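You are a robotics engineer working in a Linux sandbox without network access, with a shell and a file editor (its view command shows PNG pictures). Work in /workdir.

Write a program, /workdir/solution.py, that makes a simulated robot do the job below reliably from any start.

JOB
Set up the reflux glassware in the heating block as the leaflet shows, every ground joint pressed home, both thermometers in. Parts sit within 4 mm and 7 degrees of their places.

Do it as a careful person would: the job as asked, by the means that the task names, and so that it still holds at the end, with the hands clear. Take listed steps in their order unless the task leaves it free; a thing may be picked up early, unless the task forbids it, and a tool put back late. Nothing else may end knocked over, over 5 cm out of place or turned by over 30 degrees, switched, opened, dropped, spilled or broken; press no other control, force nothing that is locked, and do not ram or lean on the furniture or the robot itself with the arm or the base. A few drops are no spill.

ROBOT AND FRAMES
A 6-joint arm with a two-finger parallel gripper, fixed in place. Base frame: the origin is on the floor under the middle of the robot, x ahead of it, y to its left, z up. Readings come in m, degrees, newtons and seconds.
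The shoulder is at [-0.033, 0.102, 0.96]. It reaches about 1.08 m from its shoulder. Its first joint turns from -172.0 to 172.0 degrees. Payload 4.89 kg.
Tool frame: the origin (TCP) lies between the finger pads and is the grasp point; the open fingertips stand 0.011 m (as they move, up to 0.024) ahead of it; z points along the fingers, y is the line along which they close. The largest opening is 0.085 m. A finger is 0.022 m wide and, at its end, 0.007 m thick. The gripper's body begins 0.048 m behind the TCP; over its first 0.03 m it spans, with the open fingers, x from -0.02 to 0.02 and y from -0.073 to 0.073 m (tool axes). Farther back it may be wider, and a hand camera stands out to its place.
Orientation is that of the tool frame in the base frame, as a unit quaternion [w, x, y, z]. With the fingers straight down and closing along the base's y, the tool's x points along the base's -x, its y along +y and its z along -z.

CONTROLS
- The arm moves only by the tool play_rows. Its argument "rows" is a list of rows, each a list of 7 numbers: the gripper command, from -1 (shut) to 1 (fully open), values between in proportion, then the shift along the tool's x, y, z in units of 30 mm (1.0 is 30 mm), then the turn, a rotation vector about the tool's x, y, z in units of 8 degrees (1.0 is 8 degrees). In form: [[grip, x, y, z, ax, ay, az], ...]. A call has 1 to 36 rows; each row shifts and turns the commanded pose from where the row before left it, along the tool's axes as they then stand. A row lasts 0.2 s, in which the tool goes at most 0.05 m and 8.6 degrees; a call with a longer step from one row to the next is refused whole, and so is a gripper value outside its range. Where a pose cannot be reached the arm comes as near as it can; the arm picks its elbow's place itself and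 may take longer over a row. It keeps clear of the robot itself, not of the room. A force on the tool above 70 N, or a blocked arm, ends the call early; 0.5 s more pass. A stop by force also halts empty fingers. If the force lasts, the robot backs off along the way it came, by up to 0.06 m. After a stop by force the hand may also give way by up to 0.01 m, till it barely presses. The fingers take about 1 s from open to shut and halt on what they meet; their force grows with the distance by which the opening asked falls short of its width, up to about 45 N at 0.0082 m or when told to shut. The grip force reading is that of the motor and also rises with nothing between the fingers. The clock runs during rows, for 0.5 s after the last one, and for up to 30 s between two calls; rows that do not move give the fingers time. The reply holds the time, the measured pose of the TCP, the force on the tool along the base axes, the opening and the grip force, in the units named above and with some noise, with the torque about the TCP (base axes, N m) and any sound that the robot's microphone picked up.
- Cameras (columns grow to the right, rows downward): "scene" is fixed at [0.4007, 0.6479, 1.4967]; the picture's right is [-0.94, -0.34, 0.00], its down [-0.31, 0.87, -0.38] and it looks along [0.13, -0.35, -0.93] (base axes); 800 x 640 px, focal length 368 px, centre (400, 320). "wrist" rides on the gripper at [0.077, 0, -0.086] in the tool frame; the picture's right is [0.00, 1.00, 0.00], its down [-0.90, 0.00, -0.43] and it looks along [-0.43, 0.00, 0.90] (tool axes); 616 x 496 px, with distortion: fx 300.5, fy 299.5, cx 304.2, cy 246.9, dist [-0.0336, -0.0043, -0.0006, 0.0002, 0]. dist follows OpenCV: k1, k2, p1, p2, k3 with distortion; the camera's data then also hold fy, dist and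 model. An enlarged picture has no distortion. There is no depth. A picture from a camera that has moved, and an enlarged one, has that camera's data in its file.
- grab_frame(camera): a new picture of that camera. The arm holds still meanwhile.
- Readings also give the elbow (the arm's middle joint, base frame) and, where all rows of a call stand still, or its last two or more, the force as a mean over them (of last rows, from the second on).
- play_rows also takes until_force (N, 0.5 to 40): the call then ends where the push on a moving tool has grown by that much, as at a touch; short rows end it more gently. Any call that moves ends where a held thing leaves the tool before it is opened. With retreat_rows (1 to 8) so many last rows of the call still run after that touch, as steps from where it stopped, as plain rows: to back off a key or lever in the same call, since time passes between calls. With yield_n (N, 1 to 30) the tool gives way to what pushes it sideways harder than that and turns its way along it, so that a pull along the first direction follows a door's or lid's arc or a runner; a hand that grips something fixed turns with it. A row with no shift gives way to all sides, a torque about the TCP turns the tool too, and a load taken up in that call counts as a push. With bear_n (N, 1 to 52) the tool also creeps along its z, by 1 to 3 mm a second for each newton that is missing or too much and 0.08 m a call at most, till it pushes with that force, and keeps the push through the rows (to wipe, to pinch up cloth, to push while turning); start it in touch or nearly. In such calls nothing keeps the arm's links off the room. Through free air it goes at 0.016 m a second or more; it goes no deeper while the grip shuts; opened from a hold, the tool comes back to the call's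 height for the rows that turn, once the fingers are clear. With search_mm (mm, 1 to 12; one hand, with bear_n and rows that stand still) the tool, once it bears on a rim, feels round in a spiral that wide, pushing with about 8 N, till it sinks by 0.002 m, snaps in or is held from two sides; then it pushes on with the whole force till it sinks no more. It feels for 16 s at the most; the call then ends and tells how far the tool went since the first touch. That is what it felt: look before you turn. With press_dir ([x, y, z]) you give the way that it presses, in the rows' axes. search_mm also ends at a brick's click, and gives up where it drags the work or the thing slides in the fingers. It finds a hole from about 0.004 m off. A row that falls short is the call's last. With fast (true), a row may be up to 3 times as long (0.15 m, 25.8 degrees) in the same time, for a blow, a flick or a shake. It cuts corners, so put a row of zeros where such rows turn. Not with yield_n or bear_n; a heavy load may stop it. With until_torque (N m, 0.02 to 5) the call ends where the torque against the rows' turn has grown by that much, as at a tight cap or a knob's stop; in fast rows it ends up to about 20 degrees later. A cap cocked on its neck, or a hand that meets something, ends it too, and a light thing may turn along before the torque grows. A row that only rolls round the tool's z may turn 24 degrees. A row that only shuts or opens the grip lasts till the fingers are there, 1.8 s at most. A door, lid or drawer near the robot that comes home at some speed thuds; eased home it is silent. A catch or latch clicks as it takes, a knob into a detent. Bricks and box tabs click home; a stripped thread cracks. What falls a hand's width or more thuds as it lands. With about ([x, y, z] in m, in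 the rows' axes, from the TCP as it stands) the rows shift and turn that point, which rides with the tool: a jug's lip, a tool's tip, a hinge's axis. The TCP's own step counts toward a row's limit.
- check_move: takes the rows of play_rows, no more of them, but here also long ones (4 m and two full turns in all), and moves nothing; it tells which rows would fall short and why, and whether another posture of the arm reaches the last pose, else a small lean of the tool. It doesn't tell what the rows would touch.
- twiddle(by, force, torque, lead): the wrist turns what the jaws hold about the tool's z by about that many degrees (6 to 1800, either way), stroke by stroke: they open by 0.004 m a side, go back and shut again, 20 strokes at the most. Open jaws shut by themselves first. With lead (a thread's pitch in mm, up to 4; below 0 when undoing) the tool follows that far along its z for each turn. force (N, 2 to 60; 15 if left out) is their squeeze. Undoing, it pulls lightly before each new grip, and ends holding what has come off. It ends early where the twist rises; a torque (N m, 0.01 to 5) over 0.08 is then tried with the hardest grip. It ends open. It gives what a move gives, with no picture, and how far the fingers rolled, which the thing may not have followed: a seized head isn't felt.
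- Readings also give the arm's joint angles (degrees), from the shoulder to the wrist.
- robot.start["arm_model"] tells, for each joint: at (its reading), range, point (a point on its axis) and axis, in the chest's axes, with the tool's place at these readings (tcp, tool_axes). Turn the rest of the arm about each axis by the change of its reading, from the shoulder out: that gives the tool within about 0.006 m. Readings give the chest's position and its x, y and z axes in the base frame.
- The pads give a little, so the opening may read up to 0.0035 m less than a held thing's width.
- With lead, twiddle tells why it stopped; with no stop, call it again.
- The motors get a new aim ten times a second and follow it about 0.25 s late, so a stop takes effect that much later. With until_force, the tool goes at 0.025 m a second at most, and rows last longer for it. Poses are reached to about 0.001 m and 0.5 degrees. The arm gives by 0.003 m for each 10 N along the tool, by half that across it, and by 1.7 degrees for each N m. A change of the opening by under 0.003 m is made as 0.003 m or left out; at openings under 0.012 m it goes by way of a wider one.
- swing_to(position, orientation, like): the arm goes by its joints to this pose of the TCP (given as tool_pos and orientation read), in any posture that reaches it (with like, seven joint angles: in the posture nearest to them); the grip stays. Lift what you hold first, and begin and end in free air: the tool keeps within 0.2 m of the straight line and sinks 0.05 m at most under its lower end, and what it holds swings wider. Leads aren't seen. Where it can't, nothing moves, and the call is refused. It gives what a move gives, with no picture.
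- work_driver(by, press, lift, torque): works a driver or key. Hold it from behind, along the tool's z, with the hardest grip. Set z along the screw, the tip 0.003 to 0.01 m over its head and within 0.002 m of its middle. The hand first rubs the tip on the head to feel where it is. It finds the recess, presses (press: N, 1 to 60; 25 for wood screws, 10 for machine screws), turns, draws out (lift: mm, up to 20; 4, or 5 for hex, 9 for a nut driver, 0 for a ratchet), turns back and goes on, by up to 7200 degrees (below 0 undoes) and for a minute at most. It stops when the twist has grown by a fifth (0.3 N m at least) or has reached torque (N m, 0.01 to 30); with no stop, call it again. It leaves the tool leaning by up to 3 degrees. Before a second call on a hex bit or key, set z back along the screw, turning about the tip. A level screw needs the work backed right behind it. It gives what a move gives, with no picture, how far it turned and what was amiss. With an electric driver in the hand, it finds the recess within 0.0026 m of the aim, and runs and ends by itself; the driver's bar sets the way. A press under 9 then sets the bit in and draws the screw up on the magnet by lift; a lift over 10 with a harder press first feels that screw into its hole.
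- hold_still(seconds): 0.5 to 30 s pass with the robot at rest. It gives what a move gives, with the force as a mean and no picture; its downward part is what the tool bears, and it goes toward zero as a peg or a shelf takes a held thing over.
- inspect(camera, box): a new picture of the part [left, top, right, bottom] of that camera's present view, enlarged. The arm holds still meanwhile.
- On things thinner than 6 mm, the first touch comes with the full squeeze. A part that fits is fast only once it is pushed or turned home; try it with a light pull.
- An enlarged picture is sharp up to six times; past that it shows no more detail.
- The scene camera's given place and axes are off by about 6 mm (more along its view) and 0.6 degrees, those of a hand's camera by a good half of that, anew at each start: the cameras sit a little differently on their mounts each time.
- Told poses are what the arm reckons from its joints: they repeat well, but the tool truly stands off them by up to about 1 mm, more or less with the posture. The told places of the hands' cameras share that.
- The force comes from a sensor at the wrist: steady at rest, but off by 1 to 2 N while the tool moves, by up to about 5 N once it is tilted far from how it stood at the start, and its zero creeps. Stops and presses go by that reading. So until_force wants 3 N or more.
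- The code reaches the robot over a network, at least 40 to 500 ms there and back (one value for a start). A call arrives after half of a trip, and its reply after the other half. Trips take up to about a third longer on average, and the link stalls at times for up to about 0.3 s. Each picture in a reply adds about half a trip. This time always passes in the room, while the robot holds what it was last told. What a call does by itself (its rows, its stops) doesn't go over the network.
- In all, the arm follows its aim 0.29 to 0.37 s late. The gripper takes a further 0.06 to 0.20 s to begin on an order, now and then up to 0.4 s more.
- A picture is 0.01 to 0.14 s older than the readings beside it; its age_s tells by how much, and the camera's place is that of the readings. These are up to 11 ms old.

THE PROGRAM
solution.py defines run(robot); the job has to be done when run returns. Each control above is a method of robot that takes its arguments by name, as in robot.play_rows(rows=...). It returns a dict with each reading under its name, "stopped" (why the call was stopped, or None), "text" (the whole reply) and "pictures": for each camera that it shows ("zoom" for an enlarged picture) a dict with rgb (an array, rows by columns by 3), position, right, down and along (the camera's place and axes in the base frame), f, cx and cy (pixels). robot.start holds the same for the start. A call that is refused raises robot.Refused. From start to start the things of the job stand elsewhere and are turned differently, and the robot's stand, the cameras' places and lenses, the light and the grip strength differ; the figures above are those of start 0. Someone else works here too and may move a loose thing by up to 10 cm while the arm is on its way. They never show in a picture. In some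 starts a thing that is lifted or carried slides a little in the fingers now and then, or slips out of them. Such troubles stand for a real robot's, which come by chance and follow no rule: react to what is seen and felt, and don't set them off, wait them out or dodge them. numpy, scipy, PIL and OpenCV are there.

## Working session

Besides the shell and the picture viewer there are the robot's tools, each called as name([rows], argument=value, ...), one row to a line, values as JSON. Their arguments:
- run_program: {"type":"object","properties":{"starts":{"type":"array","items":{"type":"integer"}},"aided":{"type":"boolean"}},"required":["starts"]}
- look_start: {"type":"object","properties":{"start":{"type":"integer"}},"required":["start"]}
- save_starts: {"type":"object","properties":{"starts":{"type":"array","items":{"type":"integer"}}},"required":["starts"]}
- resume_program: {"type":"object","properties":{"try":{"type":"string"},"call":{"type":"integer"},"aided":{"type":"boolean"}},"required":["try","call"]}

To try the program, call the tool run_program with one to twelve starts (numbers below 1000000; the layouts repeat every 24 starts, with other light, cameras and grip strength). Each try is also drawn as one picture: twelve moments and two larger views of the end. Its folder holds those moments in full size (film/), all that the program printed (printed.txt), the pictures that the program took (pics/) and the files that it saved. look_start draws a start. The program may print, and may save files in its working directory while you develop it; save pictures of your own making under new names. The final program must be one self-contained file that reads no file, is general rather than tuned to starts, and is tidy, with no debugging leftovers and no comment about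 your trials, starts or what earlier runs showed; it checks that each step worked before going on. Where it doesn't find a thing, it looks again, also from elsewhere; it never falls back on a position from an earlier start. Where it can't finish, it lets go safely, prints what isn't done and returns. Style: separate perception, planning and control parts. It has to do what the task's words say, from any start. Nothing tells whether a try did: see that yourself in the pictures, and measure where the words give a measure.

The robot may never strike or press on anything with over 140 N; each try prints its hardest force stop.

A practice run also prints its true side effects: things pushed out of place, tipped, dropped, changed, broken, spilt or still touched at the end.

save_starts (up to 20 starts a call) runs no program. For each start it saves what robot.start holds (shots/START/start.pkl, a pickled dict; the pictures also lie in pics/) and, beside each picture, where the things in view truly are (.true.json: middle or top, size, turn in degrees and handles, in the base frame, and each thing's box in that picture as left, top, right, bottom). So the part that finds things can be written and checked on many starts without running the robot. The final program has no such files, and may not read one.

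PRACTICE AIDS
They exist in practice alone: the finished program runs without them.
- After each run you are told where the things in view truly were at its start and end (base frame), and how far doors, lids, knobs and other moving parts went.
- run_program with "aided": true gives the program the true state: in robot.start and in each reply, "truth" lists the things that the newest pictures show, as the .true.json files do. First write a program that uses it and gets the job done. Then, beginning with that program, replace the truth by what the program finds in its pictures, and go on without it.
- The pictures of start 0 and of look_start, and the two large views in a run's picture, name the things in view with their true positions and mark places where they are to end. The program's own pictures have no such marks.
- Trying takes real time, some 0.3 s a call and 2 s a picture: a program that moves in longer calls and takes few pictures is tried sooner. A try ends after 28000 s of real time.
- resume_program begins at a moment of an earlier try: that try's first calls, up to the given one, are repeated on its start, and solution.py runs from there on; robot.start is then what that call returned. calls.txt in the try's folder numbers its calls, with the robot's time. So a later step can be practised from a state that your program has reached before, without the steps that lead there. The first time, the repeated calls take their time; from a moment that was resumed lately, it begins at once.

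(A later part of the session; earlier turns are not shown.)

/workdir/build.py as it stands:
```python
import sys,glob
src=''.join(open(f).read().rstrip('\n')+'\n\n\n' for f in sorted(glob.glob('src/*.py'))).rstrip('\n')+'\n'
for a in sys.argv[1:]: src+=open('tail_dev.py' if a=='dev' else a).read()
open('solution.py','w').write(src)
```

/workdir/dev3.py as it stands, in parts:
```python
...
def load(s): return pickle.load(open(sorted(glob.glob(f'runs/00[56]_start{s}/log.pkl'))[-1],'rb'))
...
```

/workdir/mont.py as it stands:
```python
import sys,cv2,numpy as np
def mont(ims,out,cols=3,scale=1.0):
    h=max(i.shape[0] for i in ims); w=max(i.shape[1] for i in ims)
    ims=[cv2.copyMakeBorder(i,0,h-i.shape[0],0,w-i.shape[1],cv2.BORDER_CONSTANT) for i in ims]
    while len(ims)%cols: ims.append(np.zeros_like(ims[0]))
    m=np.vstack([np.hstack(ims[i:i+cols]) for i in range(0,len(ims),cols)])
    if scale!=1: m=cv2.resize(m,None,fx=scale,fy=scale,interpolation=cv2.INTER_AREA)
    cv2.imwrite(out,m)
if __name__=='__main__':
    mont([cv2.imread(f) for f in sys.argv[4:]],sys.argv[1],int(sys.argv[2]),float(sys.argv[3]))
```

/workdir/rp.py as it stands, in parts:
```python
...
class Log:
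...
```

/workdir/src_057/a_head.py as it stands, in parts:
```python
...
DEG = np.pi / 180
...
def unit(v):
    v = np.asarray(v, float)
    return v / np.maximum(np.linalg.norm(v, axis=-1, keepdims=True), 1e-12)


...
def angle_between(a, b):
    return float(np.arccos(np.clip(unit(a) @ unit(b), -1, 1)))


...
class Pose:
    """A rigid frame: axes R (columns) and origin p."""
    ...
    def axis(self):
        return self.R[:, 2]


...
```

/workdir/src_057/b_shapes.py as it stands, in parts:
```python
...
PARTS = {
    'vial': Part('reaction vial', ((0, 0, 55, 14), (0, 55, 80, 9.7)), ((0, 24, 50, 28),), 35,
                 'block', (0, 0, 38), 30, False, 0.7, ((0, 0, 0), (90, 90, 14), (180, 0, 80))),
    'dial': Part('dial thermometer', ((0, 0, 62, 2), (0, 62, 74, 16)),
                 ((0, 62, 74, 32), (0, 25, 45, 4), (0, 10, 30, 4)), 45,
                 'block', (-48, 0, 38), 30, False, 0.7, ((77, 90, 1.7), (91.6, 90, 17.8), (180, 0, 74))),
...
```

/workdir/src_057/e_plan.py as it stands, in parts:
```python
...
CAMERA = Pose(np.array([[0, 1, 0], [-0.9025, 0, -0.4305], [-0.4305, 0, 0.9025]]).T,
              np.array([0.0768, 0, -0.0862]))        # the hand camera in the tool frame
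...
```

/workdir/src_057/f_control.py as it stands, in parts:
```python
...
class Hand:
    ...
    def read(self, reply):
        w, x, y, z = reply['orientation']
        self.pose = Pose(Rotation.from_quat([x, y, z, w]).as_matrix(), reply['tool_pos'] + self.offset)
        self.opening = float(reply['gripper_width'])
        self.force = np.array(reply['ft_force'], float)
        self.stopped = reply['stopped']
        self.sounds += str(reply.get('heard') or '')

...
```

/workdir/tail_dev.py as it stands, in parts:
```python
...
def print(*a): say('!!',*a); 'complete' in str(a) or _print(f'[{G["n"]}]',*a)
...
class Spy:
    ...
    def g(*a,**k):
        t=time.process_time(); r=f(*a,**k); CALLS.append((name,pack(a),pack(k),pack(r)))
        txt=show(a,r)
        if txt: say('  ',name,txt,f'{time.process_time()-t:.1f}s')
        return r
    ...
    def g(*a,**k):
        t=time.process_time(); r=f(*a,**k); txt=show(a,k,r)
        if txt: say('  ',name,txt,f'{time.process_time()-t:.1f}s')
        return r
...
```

View /workdir/o.png

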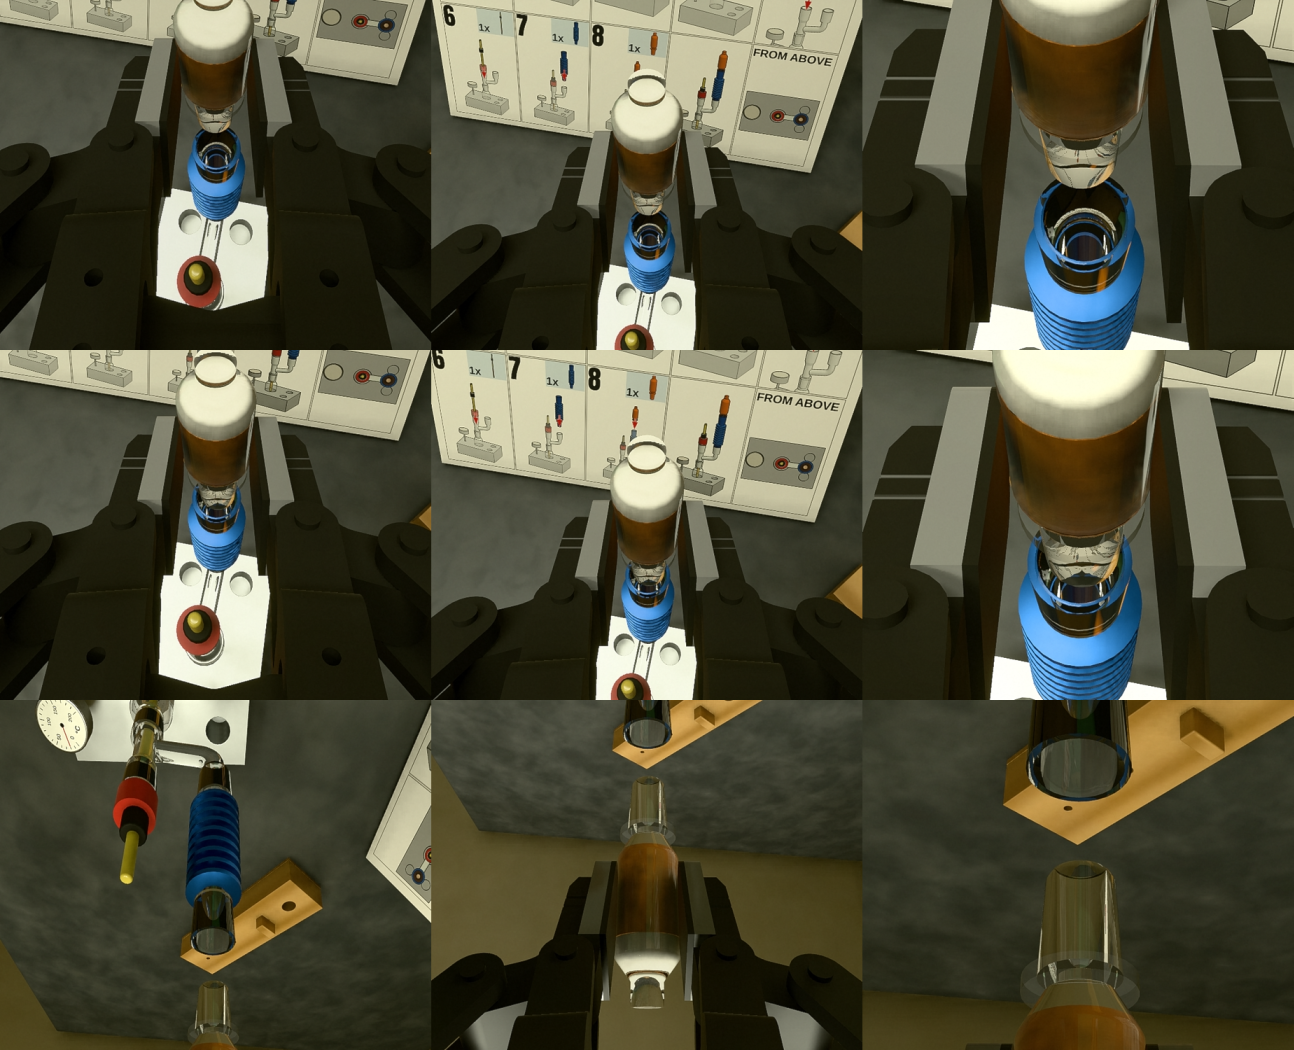

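run_program(starts=[277], aided=true)

```text
start 277: the program ran to its end; ended at 1003 s after 362 calls; force stops 0; side effects: none; picture: runs/059_start277/film.png
truly, at the start (base frame, m): heating block middle [0.639, 0.488, 0.759], turned 51.0 degrees; reaction vial middle [0.749, 0.568, 0.78], turned 103.0 degrees; stem thermometer middle [0.885, 0.374, 0.831], turned -80.0 degrees; dial thermometer middle [0.977, 0.175, 0.75], turned 166.0 degrees; two-necked head middle [0.542, 0.385, 0.749], turned 6.0 degrees; thermometer adapter middle [0.781, 0.509, 0.751], turned 174.0 degrees; air condenser middle [0.43, 0.675, 0.811], turned -82.0 degrees; drying tube middle [0.417, 0.431, 0.75], turned -141.0 degrees
truly, at the end (base frame, m): heating block middle [0.639, 0.488, 0.759], turned 51.0 degrees; reaction vial middle [0.64, 0.488, 0.788], turned -126.0 degrees; stem thermometer middle [0.641, 0.49, 0.862], turned -28.0 degrees; dial thermometer middle [0.608, 0.45, 0.785], turned 130.0 degrees; two-necked head middle [0.654, 0.506, 0.849], turned 51.0 degrees; thermometer adapter middle [0.641, 0.49, 0.885], turned 166.0 degrees; air condenser middle [0.668, 0.524, 0.927], turned -14.0 degrees; drying tube middle [0.67, 0.526, 1.004], turned -118.0 degrees
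[158]    STOPPED stopped in row 5: the held thing left the tool; the commanded pose is now the me
[159] Setback with the two-necked head: it slipped out of the fingers.
[207] Setback with the thermometer adapter: it has been moved.
[362] snaps 4 END mounted 7 clock 1002 cpu 207 rss 517
```

```bash
cd /workdir; sed -n '/== tube/,$p' runs/059_start277/verbose.txt | head -16 | cut -c1-220
# statistics over the dev runs: number of insertion attempts against the angle of the part's axis to the line of sight
cat > e41.py <<'EOF'
exec(open('rp.py').read())
import os,re
rows=[]
for d in sorted(glob.glob('runs/049*')+glob.glob('runs/05[01456]*')+glob.glob('runs/059*')):
    if not os.path.exists(d+'/log.pkl'): continue
    L=Log(d); cur=None
    for c in L.calls:
        if c[0]=='bench': cur=None
        if c[0]=='find_in_hand':
            name=c[1][1]; g=Pose(*c[1][3][1:])
            if cur is None:
                sight=unit(CAMERA.p-g.p); cur=[name,angle_between(g.axis,sight)/DEG,np.arctan2(g.axis[0],-g.axis[2])/DEG,0,d]; rows.append(cur)
            cur[3]+=1
for name in PARTS:
    print(name,' '.join(f'{r[1]:.0f}'+('*'+str(r[3]) if r[3]>1 else '') for r in sorted(rows,key=lambda r:r[1]) if r[0]==name))
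EOF
python e41.py
```

```text
[311 p115] == tube offset [0.47, 0.67, 0.06] lens [0.0, -0.07, 0.15] clock 868 cpu 171 rss 418
[313 p116]    find_on_bench tube 0.73 0.69 err [-4.3 -3.   0.5] tilt 90.0/90 0.3s
[315 p117]    find_on_bench tube 1.22 0.81 err [0.4 0.3 0.5] tilt 90.0/90 0.6s
[315 p117]    refine tube 1.25 err [0.4 0.2 0.6] tilt 90.0/90 0.1s
[315 p117]    grasp_to_mount tube cost 1.8 lean 60 open 14 0.7s
[318 p118]    still_there tube True 1.42 0.1s
[320 p118]    close_on [ 0.  -0.4 -0.4] w 20.8 F [-0.9 -0.9  0.9] 0.0s
[323 p119]    find_stack lean [0.8 0.8] yaw 1.3 condenser err [-0.5 -0.3  0.6] tilt 1.1/1 0.7s
[323 p119]    regard_carrier tube 0.62 0.80 0.8s
[325 p121]    find_in_hand tube d [-0.4 -0.1  0.1] [-0.2  0.1 -0.3] prior err [-0.1  0.1 -0.1] tilt 1.3/2 post err [0.  0.1 0. ] tilt 1.2/2 0.8s
[331 p121]    move touch(4) to seat [0.2 0.2 0.7] F [-0.7 -1.3  2.3] w 20.8 0.0s
[332 p121]    heard snap
[333 p121]    move touch(17) to seat [ 0.4  0.6 -0.3] F [-0.9 -0.6  2.9] w 20.8 0.0s
[342 p125]    place_block err [0.9 0.3 0. ] tilt 0.0/0 yaw 51.1/51.0 0.0s
[342 p125]    find_stack lean [0.9 1. ] yaw -0.7 tube err [ 0.2 -0.9  0.5] tilt 1.3/1 4.1s
[342 p125]    find_in_seat tube 1.29 proud 0.3 err [ 0.2 -0.9  0.5] tilt 1.3/1 0.1s
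vial 28 28 28 28 28 28 28 28 28 28 28 28 28 28 28 28 28 28 28 28 28 28 28 28 28 28 28 28 28 28 28 28 28*2 28 28 28 28
dial 28 43 44 44 44 44*2 44 44 47*2 48 48 48 48 48 48 48 48 48 48 48 48 48 48 48 53 53 53 53 53 53 53 53 53 54 54 54
head 17 17 17 17 17 17 53 53 53 53 53 53 53 53 53 53 53 53 53 53 54 58 58 58 58 58 58 58 58 58 64 64 64 69 76 86
adapter 20 20 20 20 21 27 64 64 64 64 64 64 64 64 64 64 64 64 64 64 64 64 70 77 77 77 77 77 78 83 92 92 93 93 103 103
stem 12 12 12 12 17 17 17 17 17 17 17 17 17 17 17 17 17 17 17 17 17 17 17 17 17 17 17 17 17 18 18 18 23 23 23 23
condenser 17 17 24 24 25 25 25 25 25 25 25 25 25 25 25 25 25 25 25 25 25 25 25 25 25 25 25 25 25 25 25 25 32 32 32 33
tube 18 18 18 18 18 52 58 58 58 58 58 58 58 58 58 59 59 59 59 59 59 59 64 64 64 70 70 71 71 76 85 85 85 85 85 95
```

```bash
cd /workdir; python build.py; md5sum solution.py final_057.py; ls start0 start0/pics shots/3 shots/3/pics; python - <<'EOF'
import json,glob
for f in glob.glob('shots/3/pics/*scene*.true.json')[:1]:
    d=json.load(open(f)); d=d if isinstance(d,list) else d.get('things',d)
    for t in d: print({k:v for k,v in t.items() if k not in('box',)})
EOF
python - <<'EOF'
import cv2
im=cv2.imread('/workdir/runs/058_start282/film.png'); print(im.shape)
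cv2.imwrite('/workdir/o.png',im[600:,640:])
EOF
```

```text
a3f39b170e84284096e9ab1960edb024  solution.py
a3f39b170e84284096e9ab1960edb024  final_057.py
shots/3:
pics
start.pkl

shots/3/pics:
000_scene.json
000_scene.png
000_scene.true.json
000_wrist.json
000_wrist.png
000_wrist.true.json

start0:
pics

start0/pics:
000_scene.json
000_scene.png
000_wrist.json
000_wrist.png
{'name': 'heating block', 'centre': [0.467, 0.508, 0.759], 'size': [0.13, 0.085, 0.038], 'yaw': 12.0, 'tilt': 0, 'foot_top_z': [0.74, 0.778]}
{'name': 'reaction vial', 'centre': [0.614, 0.288, 0.78], 'size': [0.028, 0.028, 0.08], 'yaw': -63.0, 'tilt': 0, 'foot_top_z': [0.74, 0.82]}
{'name': 'stem thermometer', 'centre': [0.861, 0.387, 0.831], 'size': [0.014, 0.014, 0.175], 'yaw': -56.0, 'tilt': 2, 'foot_top_z': [0.744, 0.919]}
{'name': 'dial thermometer', 'centre': [0.838, 0.195, 0.75], 'size': [0.032, 0.032, 0.074], 'yaw': -53.0, 'tilt': 77, 'foot_top_z': [0.723, 0.776]}
{'name': 'two-necked head', 'centre': [0.701, 0.23, 0.749], 'size': [0.062, 0.019, 0.082], 'yaw': -162.0, 'tilt': 90, 'foot_top_z': [0.74, 0.759]}
{'name': 'thermometer adapter', 'centre': [0.539, 0.414, 0.751], 'size': [0.022, 0.022, 0.04], 'yaw': 68.0, 'tilt': 90, 'foot_top_z': [0.74, 0.762]}
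{'name': 'air condenser', 'centre': [0.447, 0.78, 0.811], 'size': [0.026, 0.026, 0.115], 'yaw': -58.0, 'tilt': 0, 'foot_top_z': [0.754, 0.869]}
{'name': 'drying tube', 'centre': [0.736, 0.537, 0.75], 'size': [0.021, 0.021, 0.078], 'yaw': -126.0, 'tilt': 90, 'foot_top_z': [0.74, 0.761]}
(1000, 1280, 3)
```

View /workdir/start0/pics/000_scene.png

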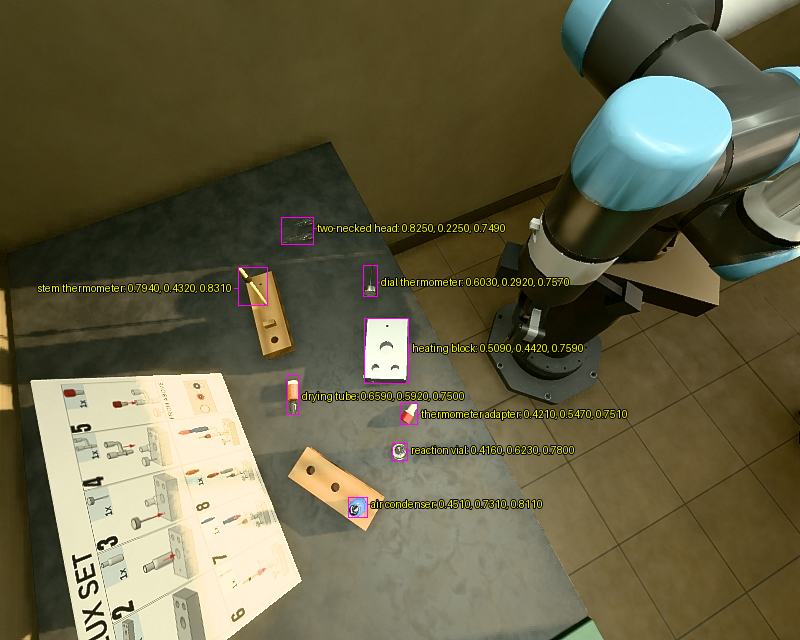

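run_program(starts=[288,289,290,294,301,303])

```text
start 288: the program ran to its end; ended at 866 s after 366 calls; force stops 0; side effects: none; picture: runs/060_start288/film.png
truly, at the start (base frame, m): heating block middle [0.509, 0.442, 0.759], turned 108.0 degrees; reaction vial middle [0.416, 0.623, 0.78], turned -129.0 degrees; stem thermometer middle [0.794, 0.431, 0.831], turned -50.0 degrees; dial thermometer middle [0.603, 0.292, 0.757], turned -163.0 degrees; two-necked head middle [0.825, 0.225, 0.749], turned -57.0 degrees; thermometer adapter middle [0.421, 0.547, 0.751], turned -104.0 degrees; air condenser middle [0.451, 0.731, 0.811], turned -11.0 degrees; drying tube middle [0.659, 0.591, 0.75], turned -61.0 degrees
truly, at the end (base frame, m): heating block middle [0.509, 0.442, 0.759], turned 108.0 degrees; reaction vial middle [0.508, 0.443, 0.788], turned -12.0 degrees; stem thermometer middle [0.507, 0.445, 0.862], turned 58.0 degrees; dial thermometer middle [0.525, 0.396, 0.785], turned -122.0 degrees; two-necked head middle [0.501, 0.464, 0.849], turned 107.0 degrees; thermometer adapter middle [0.506, 0.445, 0.885], turned 12.0 degrees; air condenser middle [0.493, 0.487, 0.927], turned 95.0 degrees; drying tube middle [0.492, 0.489, 1.004], turned -163.0 degrees
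Setback with the thermometer adapter: it has been moved.
The reflux set-up is complete.

start 289: the program ran to its end; ended at 855 s after 323 calls; force stops 0; side effects: none; picture: runs/060_start289/film.png
truly, at the start (base frame, m): heating block middle [0.606, 0.464, 0.759], turned -136.0 degrees; reaction vial middle [0.317, 0.799, 0.78], turned -55.0 degrees; stem thermometer middle [0.85, 0.407, 0.831], turned -47.0 degrees; dial thermometer middle [0.782, 0.255, 0.75], turned -91.0 degrees; two-necked head middle [0.725, 0.488, 0.749], turned 149.0 degrees; thermometer adapter middle [0.483, 0.628, 0.751], turned -163.0 degrees; air condenser middle [0.453, 0.795, 0.811], turned -38.0 degrees; drying tube middle [0.503, 0.494, 0.75], turned 25.0 degrees
truly, at the end (base frame, m): heating block middle [0.606, 0.464, 0.759], turned -136.0 degrees; reaction vial middle [0.606, 0.464, 0.788], turned -9.0 degrees; stem thermometer middle [0.605, 0.462, 0.862], turned 173.0 degrees; dial thermometer middle [0.641, 0.496, 0.785], turned -2.0 degrees; two-necked head middle [0.589, 0.448, 0.849], turned -137.0 degrees; thermometer adapter middle [0.603, 0.462, 0.885], turned -37.0 degrees; air condenser middle [0.572, 0.432, 0.927], turned -91.0 degrees; drying tube middle [0.57, 0.43, 1.004], turned -13.0 degrees
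The reflux set-up is complete.

start 290: the program ran to its end; ended at 817 s after 334 calls; force stops 0; side effects: none; picture: runs/060_start290/film.png
truly, at the start (base frame, m): heating block middle [0.751, 0.187, 0.759], turned -80.0 degrees; reaction vial middle [0.616, 0.479, 0.78], turned -7.0 degrees; stem thermometer middle [0.815, 0.329, 0.831], turned -31.0 degrees; dial thermometer middle [0.93, 0.248, 0.757], turned 164.0 degrees; two-necked head middle [0.52, 0.468, 0.749], turned 36.0 degrees; thermometer adapter middle [0.432, 0.421, 0.751], turned -44.0 degrees; air condenser middle [0.512, 0.761, 0.811], turned -62.0 degrees; drying tube middle [0.397, 0.647, 0.75], turned -150.0 degrees
truly, at the end (base frame, m): heating block middle [0.751, 0.187, 0.759], turned -80.0 degrees; reaction vial middle [0.751, 0.187, 0.788], turned 11.0 degrees; stem thermometer middle [0.751, 0.185, 0.862], turned -111.0 degrees; dial thermometer middle [0.743, 0.234, 0.785], turned 17.0 degrees; two-necked head middle [0.755, 0.165, 0.849], turned -80.0 degrees; thermometer adapter middle [0.751, 0.184, 0.885], turned 80.0 degrees; air condenser middle [0.759, 0.142, 0.927], turned -142.0 degrees; drying tube middle [0.759, 0.14, 1.004], turned 83.0 degrees
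The reflux set-up is complete.

start 294: the program ran to its end; ended at 922 s after 350 calls; force stops 0; side effects: none; picture: runs/060_start294/film.png
truly, at the start (base frame, m): heating block middle [0.639, 0.394, 0.759], turned 173.0 degrees; reaction vial middle [0.474, 0.574, 0.78], turned 112.0 degrees; stem thermometer middle [0.815, 0.219, 0.831], turned -46.0 degrees; dial thermometer middle [0.958, 0.299, 0.75], turned -167.0 degrees; two-necked head middle [0.69, 0.605, 0.749], turned 106.0 degrees; thermometer adapter middle [0.615, 0.707, 0.751], turned -83.0 degrees; air condenser middle [0.496, 0.657, 0.811], turned -35.0 degrees; drying tube middle [0.443, 0.479, 0.75], turned -21.0 degrees; glassware stand middle [0.541, 0.626, 0.757], turned -35.0 degrees
truly, at the end (base frame, m): heating block middle [0.639, 0.394, 0.759], turned 173.0 degrees; reaction vial middle [0.638, 0.394, 0.788], turned 27.0 degrees; stem thermometer middle [0.635, 0.395, 0.862], turned 146.0 degrees; dial thermometer middle [0.685, 0.387, 0.785], turned -111.0 degrees; two-necked head middle [0.614, 0.397, 0.849], turned 174.0 degrees; thermometer adapter middle [0.634, 0.395, 0.885], turned -81.0 degrees; air condenser middle [0.59, 0.4, 0.927], turned 138.0 degrees; drying tube middle [0.587, 0.4, 1.003], turned -177.0 degrees
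The reflux set-up is complete.

start 301: the program ran to its end; ended at 966 s after 390 calls; force stops 0; side effects: none; picture: runs/060_start301/film.png
truly, at the start (base frame, m): heating block middle [0.639, 0.488, 0.759], turned 51.0 degrees; reaction vial middle [0.749, 0.569, 0.78], turned 103.0 degrees; stem thermometer middle [0.885, 0.374, 0.831], turned -80.0 degrees; dial thermometer middle [0.977, 0.175, 0.75], turned 166.0 degrees; two-necked head middle [0.542, 0.385, 0.749], turned 6.0 degrees; thermometer adapter middle [0.78, 0.509, 0.751], turned 174.0 degrees; air condenser middle [0.429, 0.675, 0.811], turned -82.0 degrees; drying tube middle [0.417, 0.432, 0.75], turned -141.0 degrees; glassware stand middle [0.437, 0.621, 0.757], turned -82.0 degrees
truly, at the end (base frame, m): heating block middle [0.639, 0.488, 0.759], turned 51.0 degrees; reaction vial middle [0.64, 0.489, 0.788], turned -139.0 degrees; stem thermometer middle [0.641, 0.491, 0.862], turned -18.0 degrees; dial thermometer middle [0.608, 0.451, 0.785], turned 130.0 degrees; two-necked head middle [0.655, 0.507, 0.849], turned 49.0 degrees; thermometer adapter middle [0.642, 0.493, 0.885], turned 171.0 degrees; air condenser middle [0.67, 0.526, 0.927], turned -14.0 degrees; drying tube middle [0.672, 0.529, 1.003], turned -119.0 degrees
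Setback with the dial thermometer: it has been moved.
Setback with the dial thermometer: it has been moved.
Setback with the thermometer adapter: it has been moved.
The reflux set-up is complete.

start 303: the program ran to its end; ended at 854 s after 328 calls; force stops 0; side effects: none; picture: runs/060_start303/film.png
truly, at the start (base frame, m): heating block middle [0.695, 0.513, 0.759], turned 170.0 degrees; reaction vial middle [0.621, 0.428, 0.78], turned -142.0 degrees; stem thermometer middle [0.779, 0.261, 0.831], turned -60.0 degrees; dial thermometer middle [0.847, 0.204, 0.75], turned 170.0 degrees; two-necked head middle [0.622, 0.596, 0.749], turned 37.0 degrees; thermometer adapter middle [0.529, 0.56, 0.751], turned 148.0 degrees; air condenser middle [0.432, 0.734, 0.811], turned -22.0 degrees; drying tube middle [0.406, 0.566, 0.75], turned 117.0 degrees
truly, at the end (base frame, m): heating block middle [0.695, 0.511, 0.759], turned 172.0 degrees; reaction vial middle [0.694, 0.511, 0.788], turned 71.0 degrees; stem thermometer middle [0.691, 0.512, 0.862], turned 113.0 degrees; dial thermometer middle [0.741, 0.505, 0.785], turned -140.0 degrees; two-necked head middle [0.67, 0.515, 0.849], turned 172.0 degrees; thermometer adapter middle [0.69, 0.512, 0.885], turned -177.0 degrees; air condenser middle [0.646, 0.518, 0.927], turned 154.0 degrees; drying tube middle [0.643, 0.519, 1.003], turned -99.0 degrees
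The reflux set-up is complete.
```

```bash
cd /workdir; python - <<'EOF'
import numpy as np
# block x y yaw | vial | stem | dial | head x y yaw | adapter | condenser | tube x y z   (mm, from the reports)
D='''275 553 439 115 553 440 552 443 574 397 543 461 116 552 444 533 483 531 486 1003
276 534 453 75 535 453 536 455 521 406 541 475 74 536 456 548 497 549 499 1004
277 639 488 51 640 489 641 492 608 450 654 507 50 641 492 669 525 670 528 1004
278 605 417 -15 605 417 608 418 559 430 627 412 -14 608 417 650 407 652 407 1004
280 603 435 129 603 435 601 437 633 398 589 453 128 601 437 574 471 573 472 1004
281 596 444 9 597 444 599 444 548 435 619 447 8 599 444 642 450 644 450 1004
282 675 586 131 675 587 673 590 705 550 660 606 130 673 591 645 625 643 628 1003
283 706 528 -90 707 527 706 524 706 576 706 503 -91 706 523 706 480 705 477 1004
284 617 649 70 618 650 618 653 601 603 624 672 73 618 654 631 696 631 699 1003
285 461 586 145 460 587 458 587 500 561 441 599 148 457 588 421 611 418 612 1004
286 734 435 -126 733 434 732 431 762 474 720 415 -126 732 430 707 395 705 392 1004
287 541 310 -72 541 309 543 307 526 357 548 287 -74 543 306 556 264 557 261 1003
288 509 442 108 508 443 507 445 525 396 501 464 107 506 445 493 487 492 489 1004
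289 606 464 -136 606 464 605 462 641 496 589 448 -137 603 462 572 432 570 430 1004
290 751 187 -80 751 187 751 185 743 234 755 165 -80 751 184 759 142 759 140 1004
294 639 394 173 638 394 635 395 685 387 614 397 174 634 395 590 400 587 400 1003
301 639 488 51 640 489 641 491 608 451 655 507 49 642 493 670 526 672 529 1003
303 695 511 172 694 511 691 512 741 505 670 515 172 690 512 646 518 643 519 1003'''
for l in D.split('\n'):
    n,*v=map(float,l.split()); v=np.array(v); u=lambda a:np.array([np.cos(np.radians(a)),np.sin(np.radians(a))])
    b,by=v[:2],v[2]; vial,stem,dial,head,hy,ad,con,tube=v[3:5],v[5:7],v[7:9],v[9:11],v[11],v[12:14],v[14:16],v[16:18]
    off=np.array([vial-b,stem-b,head-b-21*u(hy),ad-b,con-b-42*u(hy),tube-b-42*u(hy)]); h=np.array([788,862,849,885,927,1004])-763.
    s=h@off/(h@h); res=np.linalg.norm(off-h[:,None]*s,axis=1).max()
    print(int(n),f'lean {np.degrees(np.linalg.norm(s)):.1f} worst off leaning stack {res:.1f} dial {np.linalg.norm(dial-b+48*u(by)):.1f} neck {hy-by:+.0f} tube off plumb {np.linalg.norm(tube-b-42*u(by)):.1f}')
EOF
md5sum solution.py runs/060_start303/solution.py; python - <<'EOF'
import cv2
ims=[cv2.imread(f'/workdir/runs/060_start{s}/film.png')[600:,700:1220] for s in (288,301,303)]
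cv2.imwrite('/workdir/o.png',cv2.hconcat(ims))
EOF
```

```text
275 lean 2.3 worst off leaning stack 0.7 dial 1.7 neck +1 tube off plumb 9.9
276 lean 1.6 worst off leaning stack 0.8 dial 0.9 neck -1 tube off plumb 6.8
277 lean 2.1 worst off leaning stack 0.8 dial 1.1 neck -1 tube off plumb 8.7
278 lean 1.5 worst off leaning stack 1.0 dial 0.7 neck +1 tube off plumb 6.5
280 lean 1.4 worst off leaning stack 0.6 dial 0.4 neck -1 tube off plumb 5.6
281 lean 1.5 worst off leaning stack 0.4 dial 1.6 neck -1 tube off plumb 6.5
282 lean 2.6 worst off leaning stack 0.5 dial 1.5 neck -1 tube off plumb 11.2
283 lean 2.2 worst off leaning stack 1.0 dial 0.0 neck -1 tube off plumb 9.1
284 lean 2.4 worst off leaning stack 0.8 dial 1.0 neck +3 tube off plumb 10.5
285 lean 1.9 worst off leaning stack 0.7 dial 2.6 neck +3 tube off plumb 8.8
286 lean 2.4 worst off leaning stack 0.6 dial 0.3 neck +0 tube off plumb 10.0
287 lean 2.2 worst off leaning stack 0.5 dial 1.4 neck -2 tube off plumb 9.5
288 lean 2.0 worst off leaning stack 0.6 dial 1.2 neck -1 tube off plumb 8.1
289 lean 1.7 worst off leaning stack 1.0 dial 1.4 neck -1 tube off plumb 7.5
290 lean 1.3 worst off leaning stack 0.6 dial 0.4 neck +0 tube off plumb 5.7
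294 lean 2.5 worst off leaning stack 0.5 dial 2.0 neck +1 tube off plumb 10.4
301 lean 2.5 worst off leaning stack 0.8 dial 0.8 neck -2 tube off plumb 10.6
303 lean 2.5 worst off leaning stack 0.6 dial 1.7 neck +0 tube off plumb 10.6
a3f39b170e84284096e9ab1960edb024  solution.py
a3f39b170e84284096e9ab1960edb024  runs/060_start303/solution.py
```

View /workdir/o.png

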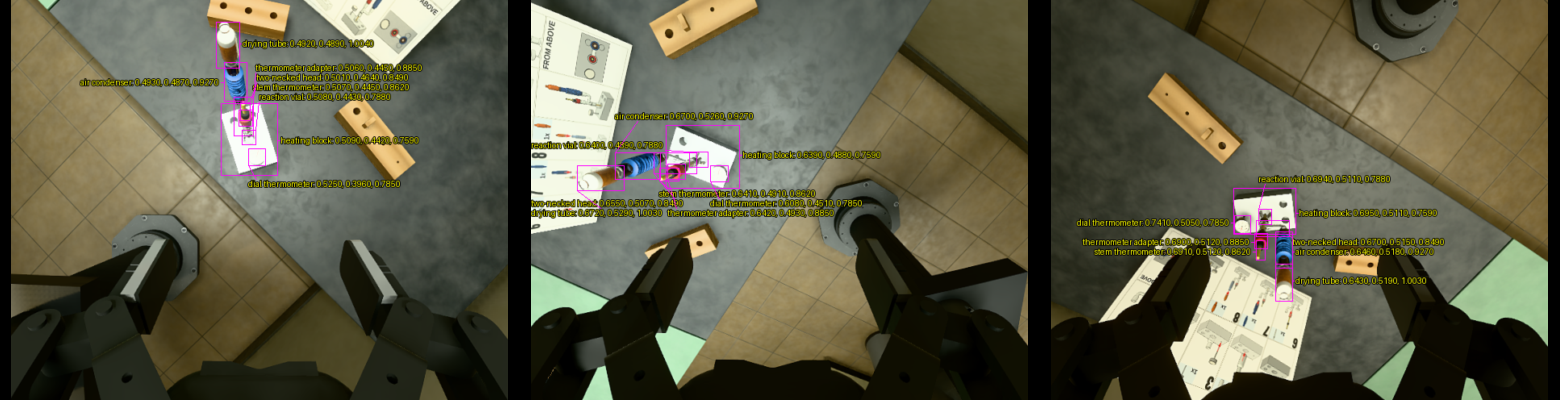

